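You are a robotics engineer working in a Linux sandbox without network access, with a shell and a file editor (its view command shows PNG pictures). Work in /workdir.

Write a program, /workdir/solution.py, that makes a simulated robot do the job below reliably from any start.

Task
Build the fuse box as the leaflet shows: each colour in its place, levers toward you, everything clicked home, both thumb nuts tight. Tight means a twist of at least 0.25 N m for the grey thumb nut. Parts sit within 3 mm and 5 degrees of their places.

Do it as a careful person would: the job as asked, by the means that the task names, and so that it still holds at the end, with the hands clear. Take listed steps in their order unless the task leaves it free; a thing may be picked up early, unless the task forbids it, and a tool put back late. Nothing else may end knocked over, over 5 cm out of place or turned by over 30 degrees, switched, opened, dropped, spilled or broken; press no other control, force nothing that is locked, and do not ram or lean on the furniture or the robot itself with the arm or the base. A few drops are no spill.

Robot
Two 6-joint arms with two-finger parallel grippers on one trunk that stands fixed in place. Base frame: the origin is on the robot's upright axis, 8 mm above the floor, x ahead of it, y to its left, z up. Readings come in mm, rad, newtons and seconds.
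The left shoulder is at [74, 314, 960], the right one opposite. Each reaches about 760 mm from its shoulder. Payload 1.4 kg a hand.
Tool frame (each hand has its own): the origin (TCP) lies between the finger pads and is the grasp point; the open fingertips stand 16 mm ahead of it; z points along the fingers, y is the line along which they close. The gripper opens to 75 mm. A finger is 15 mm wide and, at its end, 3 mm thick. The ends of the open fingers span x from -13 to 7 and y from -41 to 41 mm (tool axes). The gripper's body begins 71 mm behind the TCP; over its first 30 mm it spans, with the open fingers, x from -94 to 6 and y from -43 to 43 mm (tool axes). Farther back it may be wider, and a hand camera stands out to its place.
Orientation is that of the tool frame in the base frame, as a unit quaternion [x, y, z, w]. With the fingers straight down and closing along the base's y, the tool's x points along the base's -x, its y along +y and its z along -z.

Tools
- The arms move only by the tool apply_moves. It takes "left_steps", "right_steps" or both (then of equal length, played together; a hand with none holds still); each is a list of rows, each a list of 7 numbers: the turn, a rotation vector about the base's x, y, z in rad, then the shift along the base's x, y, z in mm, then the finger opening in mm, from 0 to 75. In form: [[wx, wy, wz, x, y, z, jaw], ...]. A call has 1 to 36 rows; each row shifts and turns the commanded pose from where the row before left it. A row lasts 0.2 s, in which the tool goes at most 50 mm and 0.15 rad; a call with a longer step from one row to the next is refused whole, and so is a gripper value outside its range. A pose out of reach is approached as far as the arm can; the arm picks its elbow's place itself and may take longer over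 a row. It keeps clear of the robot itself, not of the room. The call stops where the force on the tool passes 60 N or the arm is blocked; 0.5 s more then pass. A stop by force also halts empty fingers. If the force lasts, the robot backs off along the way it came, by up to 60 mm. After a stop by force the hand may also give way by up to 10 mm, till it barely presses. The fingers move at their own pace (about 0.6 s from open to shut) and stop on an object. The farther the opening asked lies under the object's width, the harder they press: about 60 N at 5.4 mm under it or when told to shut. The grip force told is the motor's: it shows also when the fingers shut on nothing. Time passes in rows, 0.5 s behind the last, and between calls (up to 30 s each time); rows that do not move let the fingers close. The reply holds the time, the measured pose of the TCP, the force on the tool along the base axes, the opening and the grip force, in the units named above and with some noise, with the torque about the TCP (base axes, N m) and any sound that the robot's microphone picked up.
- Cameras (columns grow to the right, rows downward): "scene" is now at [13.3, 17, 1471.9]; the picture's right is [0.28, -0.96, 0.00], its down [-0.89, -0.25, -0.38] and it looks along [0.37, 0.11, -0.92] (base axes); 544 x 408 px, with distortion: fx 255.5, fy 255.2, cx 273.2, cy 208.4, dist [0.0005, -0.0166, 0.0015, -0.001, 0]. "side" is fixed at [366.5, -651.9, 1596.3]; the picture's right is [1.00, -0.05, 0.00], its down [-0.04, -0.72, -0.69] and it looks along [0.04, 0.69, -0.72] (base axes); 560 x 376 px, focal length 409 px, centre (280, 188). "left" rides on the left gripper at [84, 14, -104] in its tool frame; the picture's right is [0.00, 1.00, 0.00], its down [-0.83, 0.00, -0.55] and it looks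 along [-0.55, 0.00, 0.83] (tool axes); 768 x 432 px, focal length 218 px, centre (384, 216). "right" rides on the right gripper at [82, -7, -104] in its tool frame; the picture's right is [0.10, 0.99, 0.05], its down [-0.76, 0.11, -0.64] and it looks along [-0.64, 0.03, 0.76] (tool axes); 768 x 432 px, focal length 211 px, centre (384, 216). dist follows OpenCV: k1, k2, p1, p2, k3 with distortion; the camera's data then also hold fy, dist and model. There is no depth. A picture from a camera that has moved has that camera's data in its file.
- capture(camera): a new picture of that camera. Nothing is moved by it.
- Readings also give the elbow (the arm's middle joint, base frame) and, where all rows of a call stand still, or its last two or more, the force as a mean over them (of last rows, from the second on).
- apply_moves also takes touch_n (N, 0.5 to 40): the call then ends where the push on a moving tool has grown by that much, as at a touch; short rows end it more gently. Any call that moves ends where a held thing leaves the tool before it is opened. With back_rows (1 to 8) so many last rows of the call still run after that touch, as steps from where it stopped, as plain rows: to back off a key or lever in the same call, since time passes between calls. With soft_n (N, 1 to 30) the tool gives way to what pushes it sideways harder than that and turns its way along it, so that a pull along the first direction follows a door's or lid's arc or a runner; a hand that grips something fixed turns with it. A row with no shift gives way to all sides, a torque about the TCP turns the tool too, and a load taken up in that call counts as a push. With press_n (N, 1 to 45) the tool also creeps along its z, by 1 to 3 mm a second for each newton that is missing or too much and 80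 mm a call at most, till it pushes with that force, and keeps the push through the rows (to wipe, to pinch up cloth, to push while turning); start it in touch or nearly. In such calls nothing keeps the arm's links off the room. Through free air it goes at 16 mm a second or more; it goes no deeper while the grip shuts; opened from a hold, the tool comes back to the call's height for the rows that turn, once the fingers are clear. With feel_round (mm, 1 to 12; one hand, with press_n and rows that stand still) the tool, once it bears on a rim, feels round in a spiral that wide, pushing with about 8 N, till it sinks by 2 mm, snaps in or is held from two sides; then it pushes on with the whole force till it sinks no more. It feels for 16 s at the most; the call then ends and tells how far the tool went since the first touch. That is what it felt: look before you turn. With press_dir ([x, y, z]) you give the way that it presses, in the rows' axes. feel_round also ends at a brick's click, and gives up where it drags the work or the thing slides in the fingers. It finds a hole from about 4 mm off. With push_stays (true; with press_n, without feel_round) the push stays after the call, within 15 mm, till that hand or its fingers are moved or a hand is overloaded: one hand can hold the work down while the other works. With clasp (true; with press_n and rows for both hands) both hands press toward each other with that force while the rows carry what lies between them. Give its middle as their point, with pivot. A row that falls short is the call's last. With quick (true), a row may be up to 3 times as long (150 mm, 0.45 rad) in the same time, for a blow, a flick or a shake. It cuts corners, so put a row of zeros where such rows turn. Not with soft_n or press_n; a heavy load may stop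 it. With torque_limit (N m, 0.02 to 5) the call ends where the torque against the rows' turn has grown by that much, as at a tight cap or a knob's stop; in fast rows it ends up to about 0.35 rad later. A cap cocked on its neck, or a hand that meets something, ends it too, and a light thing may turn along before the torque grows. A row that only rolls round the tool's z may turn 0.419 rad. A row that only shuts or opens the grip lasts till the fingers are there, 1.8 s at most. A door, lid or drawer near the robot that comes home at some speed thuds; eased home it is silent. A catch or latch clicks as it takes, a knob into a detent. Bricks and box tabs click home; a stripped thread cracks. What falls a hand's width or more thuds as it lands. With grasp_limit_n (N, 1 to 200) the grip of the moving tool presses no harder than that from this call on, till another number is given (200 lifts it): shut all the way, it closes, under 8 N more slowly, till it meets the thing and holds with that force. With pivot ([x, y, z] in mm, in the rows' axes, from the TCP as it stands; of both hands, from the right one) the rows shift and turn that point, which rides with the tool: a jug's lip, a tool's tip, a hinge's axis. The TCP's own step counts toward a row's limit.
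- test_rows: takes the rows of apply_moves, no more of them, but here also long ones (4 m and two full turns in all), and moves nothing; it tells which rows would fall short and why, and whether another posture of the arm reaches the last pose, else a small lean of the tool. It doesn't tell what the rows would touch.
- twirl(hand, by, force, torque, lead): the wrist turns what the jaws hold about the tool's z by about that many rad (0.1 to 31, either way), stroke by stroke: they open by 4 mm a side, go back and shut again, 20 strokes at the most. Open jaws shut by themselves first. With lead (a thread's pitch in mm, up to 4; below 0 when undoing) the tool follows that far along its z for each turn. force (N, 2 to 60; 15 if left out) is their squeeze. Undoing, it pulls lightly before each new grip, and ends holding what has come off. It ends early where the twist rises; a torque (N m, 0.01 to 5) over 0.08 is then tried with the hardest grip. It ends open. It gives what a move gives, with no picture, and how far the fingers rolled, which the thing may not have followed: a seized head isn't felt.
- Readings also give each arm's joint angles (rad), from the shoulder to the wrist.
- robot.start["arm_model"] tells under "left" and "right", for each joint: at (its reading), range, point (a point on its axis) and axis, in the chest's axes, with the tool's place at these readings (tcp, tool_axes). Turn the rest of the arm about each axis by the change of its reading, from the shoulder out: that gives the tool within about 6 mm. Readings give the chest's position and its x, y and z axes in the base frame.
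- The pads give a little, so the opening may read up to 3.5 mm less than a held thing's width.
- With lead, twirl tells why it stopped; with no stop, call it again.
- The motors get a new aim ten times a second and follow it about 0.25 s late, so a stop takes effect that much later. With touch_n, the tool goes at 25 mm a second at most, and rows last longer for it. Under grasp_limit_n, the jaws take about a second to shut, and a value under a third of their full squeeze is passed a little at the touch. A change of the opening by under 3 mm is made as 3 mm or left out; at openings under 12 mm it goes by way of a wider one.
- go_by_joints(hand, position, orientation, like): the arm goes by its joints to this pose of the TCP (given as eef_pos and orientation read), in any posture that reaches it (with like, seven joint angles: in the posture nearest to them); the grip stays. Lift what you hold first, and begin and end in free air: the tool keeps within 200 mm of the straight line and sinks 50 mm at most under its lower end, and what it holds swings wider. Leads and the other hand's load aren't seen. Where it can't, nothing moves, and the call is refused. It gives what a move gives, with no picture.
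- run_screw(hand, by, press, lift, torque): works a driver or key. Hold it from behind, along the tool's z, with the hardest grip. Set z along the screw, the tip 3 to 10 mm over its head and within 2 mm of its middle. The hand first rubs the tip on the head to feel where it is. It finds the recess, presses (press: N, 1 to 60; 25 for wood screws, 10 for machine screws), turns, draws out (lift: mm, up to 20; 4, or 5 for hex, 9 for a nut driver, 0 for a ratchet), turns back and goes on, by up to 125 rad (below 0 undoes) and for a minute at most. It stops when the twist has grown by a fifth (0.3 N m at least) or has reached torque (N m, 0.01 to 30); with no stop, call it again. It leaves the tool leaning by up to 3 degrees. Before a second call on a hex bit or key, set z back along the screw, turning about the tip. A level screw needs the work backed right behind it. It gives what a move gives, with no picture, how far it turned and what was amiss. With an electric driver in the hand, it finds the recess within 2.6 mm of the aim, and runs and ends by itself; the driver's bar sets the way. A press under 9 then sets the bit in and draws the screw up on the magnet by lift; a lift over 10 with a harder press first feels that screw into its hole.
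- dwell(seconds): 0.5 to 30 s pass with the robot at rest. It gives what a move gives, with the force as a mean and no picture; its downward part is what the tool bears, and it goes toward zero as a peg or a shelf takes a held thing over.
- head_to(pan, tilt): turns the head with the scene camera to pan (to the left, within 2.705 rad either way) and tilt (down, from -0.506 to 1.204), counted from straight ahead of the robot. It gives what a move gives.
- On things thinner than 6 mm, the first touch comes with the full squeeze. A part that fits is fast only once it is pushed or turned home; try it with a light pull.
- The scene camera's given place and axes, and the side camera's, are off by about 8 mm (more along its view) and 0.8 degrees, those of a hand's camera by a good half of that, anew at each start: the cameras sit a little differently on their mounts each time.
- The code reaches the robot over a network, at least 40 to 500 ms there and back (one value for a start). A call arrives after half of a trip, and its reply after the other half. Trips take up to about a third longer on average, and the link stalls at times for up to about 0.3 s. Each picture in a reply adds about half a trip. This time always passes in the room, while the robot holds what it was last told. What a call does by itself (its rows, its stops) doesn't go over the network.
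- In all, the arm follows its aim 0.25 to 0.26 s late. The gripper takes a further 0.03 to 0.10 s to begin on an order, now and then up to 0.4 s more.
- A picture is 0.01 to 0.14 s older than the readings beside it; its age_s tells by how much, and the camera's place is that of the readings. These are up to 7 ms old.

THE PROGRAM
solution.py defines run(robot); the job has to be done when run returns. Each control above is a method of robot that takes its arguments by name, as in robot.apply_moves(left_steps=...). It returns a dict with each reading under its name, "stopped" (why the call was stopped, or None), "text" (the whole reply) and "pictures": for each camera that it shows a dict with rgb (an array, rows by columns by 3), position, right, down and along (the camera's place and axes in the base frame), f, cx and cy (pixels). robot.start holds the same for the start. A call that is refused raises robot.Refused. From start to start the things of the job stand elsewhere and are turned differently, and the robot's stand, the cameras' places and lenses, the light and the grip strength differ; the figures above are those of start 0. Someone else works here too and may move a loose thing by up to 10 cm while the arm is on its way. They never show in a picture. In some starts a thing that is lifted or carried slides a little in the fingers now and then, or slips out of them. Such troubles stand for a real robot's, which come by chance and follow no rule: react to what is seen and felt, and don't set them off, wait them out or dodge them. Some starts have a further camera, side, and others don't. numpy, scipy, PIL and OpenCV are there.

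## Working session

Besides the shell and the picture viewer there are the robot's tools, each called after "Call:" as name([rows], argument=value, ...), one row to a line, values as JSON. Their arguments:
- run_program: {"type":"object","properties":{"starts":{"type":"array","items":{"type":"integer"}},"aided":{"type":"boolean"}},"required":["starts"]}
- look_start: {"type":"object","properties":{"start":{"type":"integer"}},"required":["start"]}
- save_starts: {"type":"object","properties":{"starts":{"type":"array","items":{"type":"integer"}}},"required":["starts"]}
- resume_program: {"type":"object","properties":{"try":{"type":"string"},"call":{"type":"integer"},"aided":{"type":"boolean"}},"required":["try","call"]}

Start 0 reads:
clock: 0.0
left_eef_pos: [217.2, 507.3, 993.6]
left_orientation: [-0.001, 1.0, 0.003, -0.001]
left_wrist_force: [0.0, -0.1, 1.3]
left_ft_torque: [0.0, 0.02, 0.0]
left_gripper_width: 74.9
left_grasp_force: 0.1
left_joint angles: [-0.798, 0.061, 0.0, 1.709, 1.368, 1.576, -0.794]
left_elbow: [85.0, 326.0, 1223.9]
right_eef_pos: [294.2, -410.0, 959.7]
right_orientation: [0.003, 1.0, -0.004, 0.001]
right_wrist_force: [1.2, -0.1, 0.4]
right_ft_torque: [-0.04, -0.01, 0.02]
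right_gripper_width: 74.9
right_grasp_force: 0.1
right_joint angles: [-0.374, 0.101, 0.0, 1.798, 1.236, 1.578, -0.367]
right_elbow: [104.0, -316.9, 1223.1]
chest position: [0.1, -0.0, 959.9]
chest axes: [[1.0, 0.0, 0.0], [0.0, 1.0, 0.0], [0.0, 0.0, 1.0]]
head pan, tilt: [0.279, 1.176]
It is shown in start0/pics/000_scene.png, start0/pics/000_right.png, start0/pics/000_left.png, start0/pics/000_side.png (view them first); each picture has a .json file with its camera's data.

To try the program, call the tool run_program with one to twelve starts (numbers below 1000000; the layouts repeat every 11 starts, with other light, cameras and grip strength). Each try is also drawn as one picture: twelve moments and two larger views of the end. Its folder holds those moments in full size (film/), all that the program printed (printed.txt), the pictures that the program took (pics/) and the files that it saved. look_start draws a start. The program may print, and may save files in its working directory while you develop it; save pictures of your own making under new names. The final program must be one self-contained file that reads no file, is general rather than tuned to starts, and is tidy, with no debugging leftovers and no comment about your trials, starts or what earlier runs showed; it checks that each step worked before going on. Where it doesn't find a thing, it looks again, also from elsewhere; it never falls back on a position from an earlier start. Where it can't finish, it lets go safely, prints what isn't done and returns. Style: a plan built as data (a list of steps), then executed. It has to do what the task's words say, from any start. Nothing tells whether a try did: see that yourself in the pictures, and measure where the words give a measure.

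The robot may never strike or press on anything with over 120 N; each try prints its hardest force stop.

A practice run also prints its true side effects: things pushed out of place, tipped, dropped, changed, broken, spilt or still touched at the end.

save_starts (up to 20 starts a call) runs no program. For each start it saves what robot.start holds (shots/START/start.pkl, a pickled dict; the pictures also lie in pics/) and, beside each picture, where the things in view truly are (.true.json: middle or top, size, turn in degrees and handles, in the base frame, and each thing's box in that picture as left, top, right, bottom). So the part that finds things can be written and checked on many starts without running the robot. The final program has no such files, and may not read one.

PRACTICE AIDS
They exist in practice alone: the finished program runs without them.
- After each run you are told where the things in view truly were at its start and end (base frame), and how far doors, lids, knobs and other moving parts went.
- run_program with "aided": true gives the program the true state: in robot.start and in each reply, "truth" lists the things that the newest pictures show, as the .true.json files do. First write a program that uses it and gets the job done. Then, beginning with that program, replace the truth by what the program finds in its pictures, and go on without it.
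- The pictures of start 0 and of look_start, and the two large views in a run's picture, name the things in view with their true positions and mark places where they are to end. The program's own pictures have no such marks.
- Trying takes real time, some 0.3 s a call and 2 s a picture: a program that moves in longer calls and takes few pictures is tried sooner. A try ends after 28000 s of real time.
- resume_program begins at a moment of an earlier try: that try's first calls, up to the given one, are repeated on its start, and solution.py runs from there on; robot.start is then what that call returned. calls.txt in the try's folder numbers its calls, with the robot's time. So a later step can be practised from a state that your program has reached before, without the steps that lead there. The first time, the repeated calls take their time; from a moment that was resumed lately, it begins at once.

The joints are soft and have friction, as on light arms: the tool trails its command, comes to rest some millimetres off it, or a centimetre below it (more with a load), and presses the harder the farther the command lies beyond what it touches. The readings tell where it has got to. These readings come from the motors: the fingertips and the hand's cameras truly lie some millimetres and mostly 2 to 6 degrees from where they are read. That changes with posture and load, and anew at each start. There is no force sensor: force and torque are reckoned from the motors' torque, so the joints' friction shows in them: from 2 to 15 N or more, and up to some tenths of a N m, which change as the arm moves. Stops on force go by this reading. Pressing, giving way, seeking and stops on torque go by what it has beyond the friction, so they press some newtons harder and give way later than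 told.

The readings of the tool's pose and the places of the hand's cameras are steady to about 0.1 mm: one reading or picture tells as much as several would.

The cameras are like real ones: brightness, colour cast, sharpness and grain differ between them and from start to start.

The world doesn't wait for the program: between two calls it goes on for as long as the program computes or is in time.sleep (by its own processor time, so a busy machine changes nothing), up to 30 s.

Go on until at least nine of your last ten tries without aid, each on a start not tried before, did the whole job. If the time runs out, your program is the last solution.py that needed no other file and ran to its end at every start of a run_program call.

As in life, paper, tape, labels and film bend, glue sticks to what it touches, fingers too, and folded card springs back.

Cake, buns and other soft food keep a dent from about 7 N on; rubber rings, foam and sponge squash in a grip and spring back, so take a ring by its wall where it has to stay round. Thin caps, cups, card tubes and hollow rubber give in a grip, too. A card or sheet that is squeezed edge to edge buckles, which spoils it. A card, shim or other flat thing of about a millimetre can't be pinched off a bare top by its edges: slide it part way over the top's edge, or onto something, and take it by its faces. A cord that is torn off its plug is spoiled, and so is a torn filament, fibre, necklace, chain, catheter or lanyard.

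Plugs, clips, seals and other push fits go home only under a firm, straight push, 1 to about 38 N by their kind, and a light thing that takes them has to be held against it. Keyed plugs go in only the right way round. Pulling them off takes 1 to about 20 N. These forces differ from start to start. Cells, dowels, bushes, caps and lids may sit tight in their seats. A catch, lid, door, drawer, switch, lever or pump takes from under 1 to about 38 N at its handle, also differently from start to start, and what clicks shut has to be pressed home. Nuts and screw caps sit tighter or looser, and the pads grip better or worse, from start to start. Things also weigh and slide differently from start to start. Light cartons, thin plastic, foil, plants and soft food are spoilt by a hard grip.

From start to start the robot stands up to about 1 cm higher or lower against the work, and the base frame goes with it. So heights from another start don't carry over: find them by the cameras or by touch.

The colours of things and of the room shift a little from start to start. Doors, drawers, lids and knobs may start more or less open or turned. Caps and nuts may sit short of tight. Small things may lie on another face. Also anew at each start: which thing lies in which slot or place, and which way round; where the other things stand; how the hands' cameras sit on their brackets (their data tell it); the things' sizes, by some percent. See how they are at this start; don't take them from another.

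```bash
cd /workdir; ls -laR . | head -50; cat start0/pics/*.json; nproc; python3 --version
```

```text
.:
total 16
drwxr-xr-x  4 agent agent 4096 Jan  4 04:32 .
drwxr-xr-x 22 root  root  4096 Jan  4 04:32 ..
drwxr-xr-x  2 agent agent 4096 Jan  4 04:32 pics
drwxr-xr-x  3 agent agent 4096 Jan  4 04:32 start0

./pics:
total 8
drwxr-xr-x 2 agent agent 4096 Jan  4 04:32 .
drwxr-xr-x 4 agent agent 4096 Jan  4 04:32 ..

./start0:
total 12
drwxr-xr-x 3 agent agent 4096 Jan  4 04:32 .
drwxr-xr-x 4 agent agent 4096 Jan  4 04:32 ..
drwxr-xr-x 2 agent agent 4096 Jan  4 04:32 pics

./start0/pics:
total 1644
drwxr-xr-x 2 agent agent   4096 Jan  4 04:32 .
drwxr-xr-x 3 agent agent   4096 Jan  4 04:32 ..
-rw-r--r-- 1 agent agent    193 Jan  1  1970 000_left.json
-rw-r--r-- 1 agent agent 428722 Jan  1  1970 000_left.png
-rw-r--r-- 1 agent agent    198 Jan  1  1970 000_right.json
-rw-r--r-- 1 agent agent 525626 Jan  1  1970 000_right.png
-rw-r--r-- 1 agent agent    271 Jan  1  1970 000_scene.json
-rw-r--r-- 1 agent agent 324814 Jan  1  1970 000_scene.png
-rw-r--r-- 1 agent agent    196 Jan  1  1970 000_side.json
-rw-r--r-- 1 agent agent 371460 Jan  1  1970 000_side.png
{"position": [135.0, 519.4, 1097.2], "right": [-0.002, 1.0, 0.0069], "down": [0.8329, -0.0022, 0.5534], "along": [0.5534, 0.0068, -0.8329], "f": 217.9, "cx": 384.0, "cy": 216.0, "age_s": 0.043}{"position": [212.4, -415.3, 1063.4], "right": [-0.0995, 0.9933, -0.0586], "down": [0.7565, 0.1138, 0.6441], "along": [0.6464, 0.0198, -0.7628], "f": 210.7, "cx": 384.0, "cy": 216.0, "age_s": 0.029}{"position": [13.3, 17.0, 1471.9], "right": [0.275, -0.9614, 0.0], "down": [-0.8876, -0.2539, -0.3843], "along": [0.3695, 0.1057, -0.9232], "f": 255.5, "cx": 273.2, "cy": 208.4, "fy": 255.2, "dist": [0.0005, -0.0166, 0.0015, -0.001, 0], "model":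 "radial", "age_s": 0.038}{"position": [366.5, -651.9, 1596.3], "right": [0.9987, -0.0509, 0.0], "down": [-0.0367, -0.7194, -0.6936], "along": [0.0353, 0.6927, -0.7204], "f": 409.1, "cx": 280.0, "cy": 188.0, "age_s": 0.12}2
Python 3.13.15
```

View /workdir/start0/pics/000_scene.png

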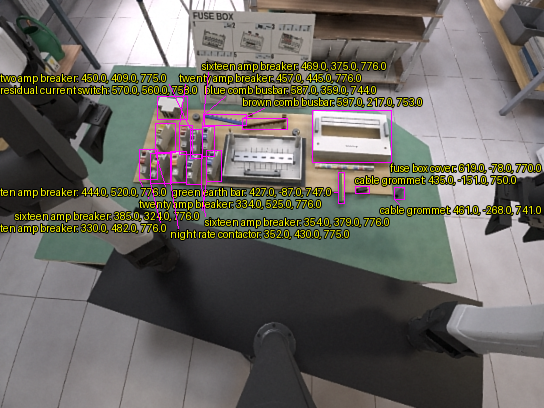

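View /workdir/start0/pics/000_right.png

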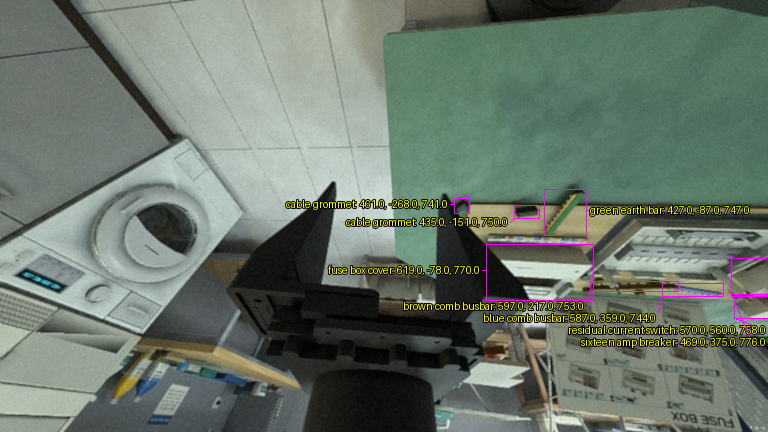

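View /workdir/start0/pics/000_left.png

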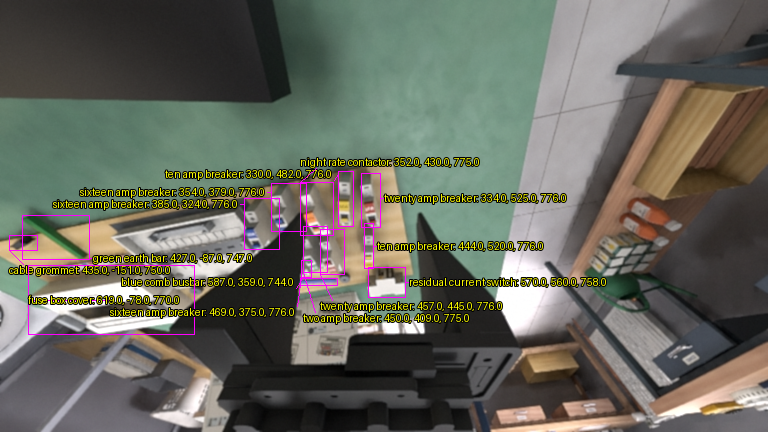

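View /workdir/start0/pics/000_side.png

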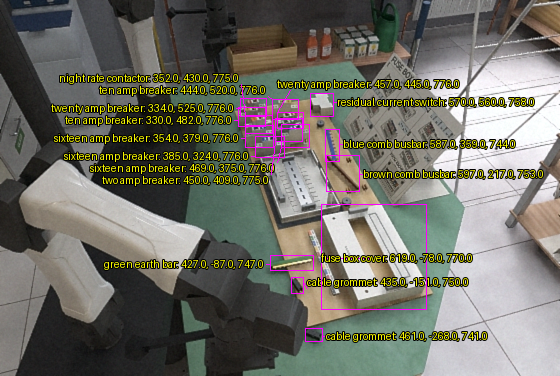

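Call:
save_starts(starts=[0,1,2,3,4,5,6,7,8,9,10])

```text
shots/0: start.pkl, pics/000_scene.true.json, pics/000_right.true.json, pics/000_left.true.json, pics/000_side.true.json
shots/1: start.pkl, pics/000_scene.true.json, pics/000_right.true.json, pics/000_left.true.json, pics/000_side.true.json
shots/2: start.pkl, pics/000_scene.true.json, pics/000_right.true.json, pics/000_left.true.json, pics/000_side.true.json
shots/3: start.pkl, pics/000_scene.true.json, pics/000_right.true.json, pics/000_left.true.json, pics/000_side.true.json
shots/4: start.pkl, pics/000_scene.true.json, pics/000_right.true.json, pics/000_left.true.json, pics/000_side.true.json
shots/5: start.pkl, pics/000_scene.true.json, pics/000_right.true.json, pics/000_left.true.json, pics/000_side.true.json
shots/6: start.pkl, pics/000_scene.true.json, pics/000_right.true.json, pics/000_left.true.json, pics/000_side.true.json
shots/7: start.pkl, pics/000_scene.true.json, pics/000_right.true.json, pics/000_left.true.json, pics/000_side.true.json
shots/8: start.pkl, pics/000_scene.true.json, pics/000_right.true.json, pics/000_left.true.json, pics/000_side.true.json
shots/9: start.pkl, pics/000_scene.true.json, pics/000_right.true.json, pics/000_left.true.json, pics/000_side.true.json
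shots/10: start.pkl, pics/000_scene.true.json, pics/000_right.true.json, pics/000_left.true.json, pics/000_side.true.json
```

```bash
cd /workdir; ls -R shots/0; cat shots/0/pics/000_scene.true.json; echo; python3 -c "
import pickle
d=pickle.load(open('shots/0/start.pkl','rb'))
for k,v in d.items():
    if k=='pictures':
        for c,p in v.items(): print(c,{a:(b if a!='rgb' else b.shape) for a,b in p.items()})
    else: print(k,':',v)
"; pip list 2>/dev/null; free -g
```

```text
shots/0:
pics
start.pkl

shots/0/pics:
000_left.json
000_left.png
000_left.true.json
000_right.json
000_right.png
000_right.true.json
000_scene.json
000_scene.png
000_scene.true.json
000_side.json
000_side.png
000_side.true.json
{"time_s": 0.0, "things": [{"name": "cable grommet", "centre": [435.0, -151.0, 750.0], "size": [35.0, 12.0, 17.0], "yaw": 117.0, "tilt": 0, "foot_top_z": [741.0, 758.0], "box": [355, 186, 369, 193]}, {"name": "cable grommet", "centre": [461.0, -268.0, 741.0], "size": [35.0, 12.0, 17.0], "yaw": -26.0, "tilt": 0, "foot_top_z": [732.0, 749.0], "box": [394, 187, 404, 199]}, {"name": "brown comb busbar", "centre": [597.0, 217.0, 753.0], "size": [157.0, 6.0, 19.0], "yaw": 118.0, "tilt": 4, "foot_top_z": [741.0, 766.0], "box": [242, 118, 287, 129]}, {"name": "blue comb busbar", "centre": [587.0, 359.0, 744.0], "size": [157.0, 6.0, 19.0], "yaw": 92.0, "tilt": 90, "foot_top_z": [741.0, 747.0], "box": [204, 114, 246, 125]}, {"name": "fuse box cover", "centre": [619.0, -78.0, 770.0], "size": [248.0, 165.0, 59.0], "yaw": 101.0, "tilt": 0, "foot_top_z": [741.0, 800.0], "box": [312, 110, 391, 162]}, {"name": "green earth bar", "centre": [427.0, -87.0, 747.0], "size": [107.0, 12.0, 15.0], "yaw": 10.0, "tilt": 90, "foot_top_z": [741.0, 753.0], "box": [338, 172, 344, 203]}, {"name": "residual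 current switch", "centre": [570.0, 560.0, 758.0], "size": [34.0, 87.0, 72.0], "yaw": 60.0, "tilt": 90, "foot_top_z": [741.0, 775.0], "box": [157, 96, 187, 119]}, {"name": "twenty amp breaker", "centre": [334.0, 525.0, 776.0], "size": [17.0, 87.0, 71.0], "yaw": 100.0, "tilt": 0, "foot_top_z": [741.0, 812.0], "box": [139, 149, 157, 179]}, {"name": "sixteen amp breaker", "centre": [385.0, 324.0, 776.0], "size": [17.0, 87.0, 70.0], "yaw": 95.0, "tilt": 0, "foot_top_z": [741.0, 811.0], "box": [206, 150, 221, 181]}, {"name": "ten amp breaker", "centre": [444.0, 520.0, 776.0], "size": [17.0, 87.0, 69.0], "yaw": -90.0, "tilt": 0, "foot_top_z": [741.0, 810.0], "box": [155, 123, 175, 152]}, {"name": "sixteen amp breaker", "centre": [354.0, 379.0, 776.0], "size": [17.0, 87.0, 70.0], "yaw": -81.0, "tilt": 0, "foot_top_z": [741.0, 811.0], "box": [186, 154, 201, 184]}, {"name": "twenty amp breaker", "centre": [457.0, 445.0, 776.0], "size": [17.0, 87.0, 71.0], "yaw": -77.0, "tilt": 0, "foot_top_z": [741.0, 812.0], "box": [179, 125, 192, 154]}, {"name": "ten amp breaker", "centre": [330.0, 482.0, 776.0], "size": [17.0, 87.0, 69.0], "yaw": 88.0, "tilt": 0, "foot_top_z": [741.0, 810.0], "box": [150, 153, 171, 183]}, {"name": "sixteen amp breaker", "centre": [469.0, 375.0, 776.0], "size": [17.0, 87.0, 70.0], "yaw": 102.0, "tilt": 0, "foot_top_z": [741.0, 811.0], "box": [202, 126, 214, 156]}, {"name": "two amp breaker", "centre": [450.0, 409.0, 775.0], "size": [17.0, 87.0, 68.0], "yaw": -73.0, "tilt": 0, "foot_top_z": [741.0, 809.0], "box": [190, 129, 202, 158]}, {"name": "night rate contactor", "centre": [352.0, 430.0, 775.0], "size": [17.0, 87.0, 67.0], "yaw": 106.0, "tilt": 0, "foot_top_z": [741.0, 808.0], "box": [170, 151, 186, 182]}]}
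stopped : None
text : clock: 0.0
left_eef_pos: [217.2, 507.3, 993.6]
left_orientation: [-0.001, 1.0, 0.003, -0.001]
left_wrist_force: [0.0, -0.1, 1.3]
left_ft_torque: [0.0, 0.02, 0.0]
left_gripper_width: 74.9
left_grasp_force: 0.1
left_joint angles: [-0.798, 0.061, 0.0, 1.709, 1.368, 1.576, -0.794]
left_elbow: [85.0, 326.0, 1223.9]
right_eef_pos: [294.2, -410.0, 959.7]
right_orientation: [0.003, 1.0, -0.004, 0.001]
right_wrist_force: [1.2, -0.1, 0.4]
right_ft_torque: [-0.04, -0.01, 0.02]
right_gripper_width: 74.9
right_grasp_force: 0.1
right_joint angles: [-0.374, 0.101, 0.0, 1.798, 1.236, 1.578, -0.367]
right_elbow: [104.0, -316.9, 1223.1]
chest position: [0.1, -0.0, 959.9]
chest axes: [[1.0, 0.0, 0.0], [0.0, 1.0, 0.0], [0.0, 0.0, 1.0]]
head pan, tilt: [0.279, 1.176]
clock : 0.0
left_eef_pos : [217.2, 507.3, 993.6]
left_orientation : [-0.001, 1.0, 0.003, -0.001]
left_wrist_force : [0.0, -0.1, 1.3]
left_ft_torque : [0.0, 0.02, 0.0]
left_gripper_width : 74.9
left_grasp_force : 0.1
left_joint angles : [-0.798, 0.061, 0.0, 1.709, 1.368, 1.576, -0.794]
left_elbow : [85.0, 326.0, 1223.9]
right_eef_pos : [294.2, -410.0, 959.7]
right_orientation : [0.003, 1.0, -0.004, 0.001]
right_wrist_force : [1.2, -0.1, 0.4]
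right_ft_torque : [-0.04, -0.01, 0.02]
right_gripper_width : 74.9
right_grasp_force : 0.1
right_joint angles : [-0.374, 0.101, 0.0, 1.798, 1.236, 1.578, -0.367]
right_elbow : [104.0, -316.9, 1223.1]
chest position : [0.1, -0.0, 959.9]
chest axes : [[1.0, 0.0, 0.0], [0.0, 1.0, 0.0], [0.0, 0.0, 1.0]]
head pan, tilt : [0.279, 1.176]
scene {'position': array([  13.3,   17. , 1471.9]), 'right': array([ 0.275 , -0.9614,  0.    ]), 'down': array([-0.8876, -0.2539, -0.3843]), 'along': array([ 0.3695,  0.1057, -0.9232]), 'f': 255.5, 'cx': 273.2, 'cy': 208.4, 'fy': 255.2, 'dist': array([ 0.0005, -0.0166,  0.0015, -0.001 ,  0.    ]), 'model': 'radial', 'age_s': 0.038, 'rgb': (408, 544, 3)}
right {'position': array([ 212.4, -415.3, 1063.4]), 'right': array([-0.0995,  0.9933, -0.0586]), 'down': array([0.7565, 0.1138, 0.6441]), 'along': array([ 0.6464,  0.0198, -0.7628]), 'f': 210.7, 'cx': 384.0, 'cy': 216.0, 'age_s': 0.029, 'rgb': (432, 768, 3)}
left {'position': array([ 135. ,  519.4, 1097.2]), 'right': array([-0.002 ,  1.    ,  0.0069]), 'down': array([ 0.8329, -0.0022,  0.5534]), 'along': array([ 0.5534,  0.0068, -0.8329]), 'f': 217.9, 'cx': 384.0, 'cy': 216.0, 'age_s': 0.043, 'rgb': (432, 768, 3)}
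side {'position': array([ 366.5, -651.9, 1596.3]), 'right': array([ 0.9987, -0.0509,  0.    ]), 'down': array([-0.0367, -0.7194, -0.6936]), 'along': array([ 0.0353,  0.6927, -0.7204]), 'f': 409.1, 'cx': 280.0, 'cy': 188.0, 'age_s': 0.12, 'rgb': (376, 560, 3)}
arm_model : {'left': {'at': [-0.79727, 0.06056, 0.0, 1.70955, 1.36781, 1.57603, -0.79465], 'range': [[-2.58309, 3.01942], [-1.53589, 2.05949], [0.0, 0.0], [0.03491, 3.05433], [-1.53589, 1.53589], [0.03491, 3.10669], [-2.05949, 2.05949]], 'point': [[60.0, 300.0, -40.9], [74.0, 314.3, 0.0], [74.0, 314.3, 0.0], [85.2, 325.7, 263.5], [261.3, 506.0, 273.8], [289.0, 534.5, 199.9], [261.4, 506.5, 164.5]], 'axis': [[0.0, 0.0, -1.0], [-0.7154, 0.6987, 0.0], [0.0, 0.0, 0.0], [-0.7154, 0.6987, 0.0], [-0.7154, 0.6987, 0.0], [0.6987, 0.7154, 0.0037], [0.0012, -0.0063, 1.0]], 'slides': [False, False, False, False, False, False, False], 'tcp': [217.2, 507.2, 33.6], 'tool_axes': [[-1.0, -0.0025, 0.0012], [-0.0025, 1.0, 0.0063], [-0.0012, 0.0063, -1.0]]}, 'right': {'at': [-0.37315, 0.10175, 0.0, 1.79856, 1.23587, 1.57865, -0.36722], 'range': [[-2.58309, 3.01942], [-1.53589, 2.05949], [0.0, 0.0], [0.03491, 3.05433], [-1.53589, 1.53589], [0.03491, 3.10669], [-2.05949, 2.05949]], 'point': [[60.0, -300.0, -40.9], [78.6, -307.3, 0.0], [78.6, -307.3, 0.0], [103.6, -317.0, 262.6], [337.5, -408.7, 240.2], [374.7, -423.2, 166.4], [338.0, -409.1, 130.9]], 'axis': [[0.0, 0.0, 1.0], [0.3646, 0.9312, 0.0], [0.0, 0.0, 0.0], [0.3646, 0.9312, 0.0], [0.3646, 0.9312, 0.0], [-0.9311, 0.3646, -0.0055], [0.0023, -0.0093, -1.0]], 'slides': [False, False, False, False, False, False, False], 'tcp': [294.3, -410.1, -0.2], 'tool_axes': [[-1.0, 0.006, -0.0024], [0.0061, 0.9999, -0.0092], [0.0023, -0.0093, -1.0]]}}
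               total        used        free      shared  buff/cache   available
Mem:               3           0           3           0           0           3
Swap:              0           0           0
```

```bash
cd /workdir; mkdir -p v; python3 -c "
import pickle,cv2,numpy as np
ims=[]
for s in range(11):
    d=pickle.load(open(f'shots/{s}/start.pkl','rb'))
    print(s,list(d['pictures']),d['head pan, tilt'],d['left_eef_pos'],d['right_eef_pos'],d['chest position'])
    ims.append(d['pictures']['scene']['rgb'][:,:,::-1])
ims.append(ims[0]*0)
cv2.imwrite('v/a.png',np.vstack([np.hstack(ims[i*3:i*3+3]) for i in range(4)]))
d=pickle.load(open(f'shots/0/start.pkl','rb'))
cv2.imwrite('v/b.png',cv2.resize(d['pictures']['scene']['rgb'][0:220,120:420,::-1],None,fx=5,fy=5,interpolation=cv2.INTER_CUBIC))
cv2.imwrite('v/c.png',cv2.resize(d['pictures']['side']['rgb'][40:350,220:480,::-1],None,fx=4,fy=4,interpolation=cv2.INTER_CUBIC))
"; python3 -c "import numpy,scipy,cv2;print(numpy.__version__,scipy.__version__,cv2.__version__)"; ls $(python3 -c "import numpy,os;print(os.path.dirname(os.path.dirname(numpy.__file__)))"); which gcc g++ cc
```

```text
0 ['scene', 'right', 'left', 'side'] [0.279, 1.176] [217.2, 507.3, 993.6] [294.2, -410.0, 959.7] [0.1, -0.0, 959.9]
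1 ['scene', 'right', 'left', 'side'] [0.354, 0.904] [236.8, 602.8, 961.9] [273.7, 0.4, 961.7] [-0.1, 0.1, 959.8]
2 ['scene', 'right', 'left', 'side'] [0.284, 0.894] [228.4, 500.7, 965.3] [319.2, -98.9, 966.0] [0.1, 0.1, 959.8]
3 ['scene', 'right', 'left', 'side'] [-0.07, 1.028] [299.8, 396.3, 957.7] [314.8, -237.8, 989.4] [0.1, -0.1, 960.0]
4 ['scene', 'right', 'left', 'side'] [0.115, 1.031] [275.7, 446.0, 971.7] [342.5, -196.7, 972.8] [0.3, -0.0, 959.9]
5 ['scene', 'right', 'left', 'side'] [-0.333, 0.984] [301.3, 387.9, 961.2] [288.0, -269.2, 964.2] [0.0, 0.1, 959.9]
6 ['scene', 'right', 'left', 'side'] [0.145, 1.014] [256.8, 465.4, 960.1] [302.6, -141.8, 960.9] [-0.0, 0.1, 959.9]
7 ['scene', 'right', 'left', 'side'] [0.042, 1.004] [274.3, 444.6, 963.3] [297.3, -149.4, 1009.5] [-0.1, -0.0, 960.1]
8 ['scene', 'right', 'left', 'side'] [0.283, 1.0] [200.8, 517.9, 972.2] [272.7, -13.7, 973.0] [0.1, -0.0, 959.8]
9 ['scene', 'right', 'left', 'side'] [0.18, 1.037] [266.1, 585.3, 961.1] [294.9, -410.3, 984.3] [-0.0, -0.1, 959.9]
10 ['scene', 'right', 'left', 'side'] [0.056, 1.031] [262.7, 458.4, 966.0] [296.1, -153.8, 1013.7] [0.0, 0.2, 959.9]
2.3.5 1.16.1 4.12.0
OpenGL
PIL
__pycache__
absl
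absl_py-2.2.2.dist-info
etils
etils-1.12.0.dist-info
fsspec
fsspec-2024.12.0.dist-info
glfw
glfw-2.10.0.dist-info
importlib_resources
importlib_resources-6.4.4.dist-info
mujoco
mujoco-3.10.0.dist-info
mujoco.libs
numpy
numpy-2.3.5.dist-info
numpy.libs
pillow-12.3.0.dist-info
pillow.libs
pyopengl-3.1.10.dist-info
scipy
scipy-1.16.1.dist-info
scipy.libs
typing_extensions-4.15.0.dist-info
typing_extensions.py
zipp
zipp-3.21.0.dist-infowhich: no gcc in (/usr/local/sbin:/usr/local/bin:/usr/sbin:/usr/bin:/sbin:/bin)
which: no g++ in (/usr/local/sbin:/usr/local/bin:/usr/sbin:/usr/bin:/sbin:/bin)
which: no cc in (/usr/local/sbin:/usr/local/bin:/usr/sbin:/usr/bin:/sbin:/bin)
```

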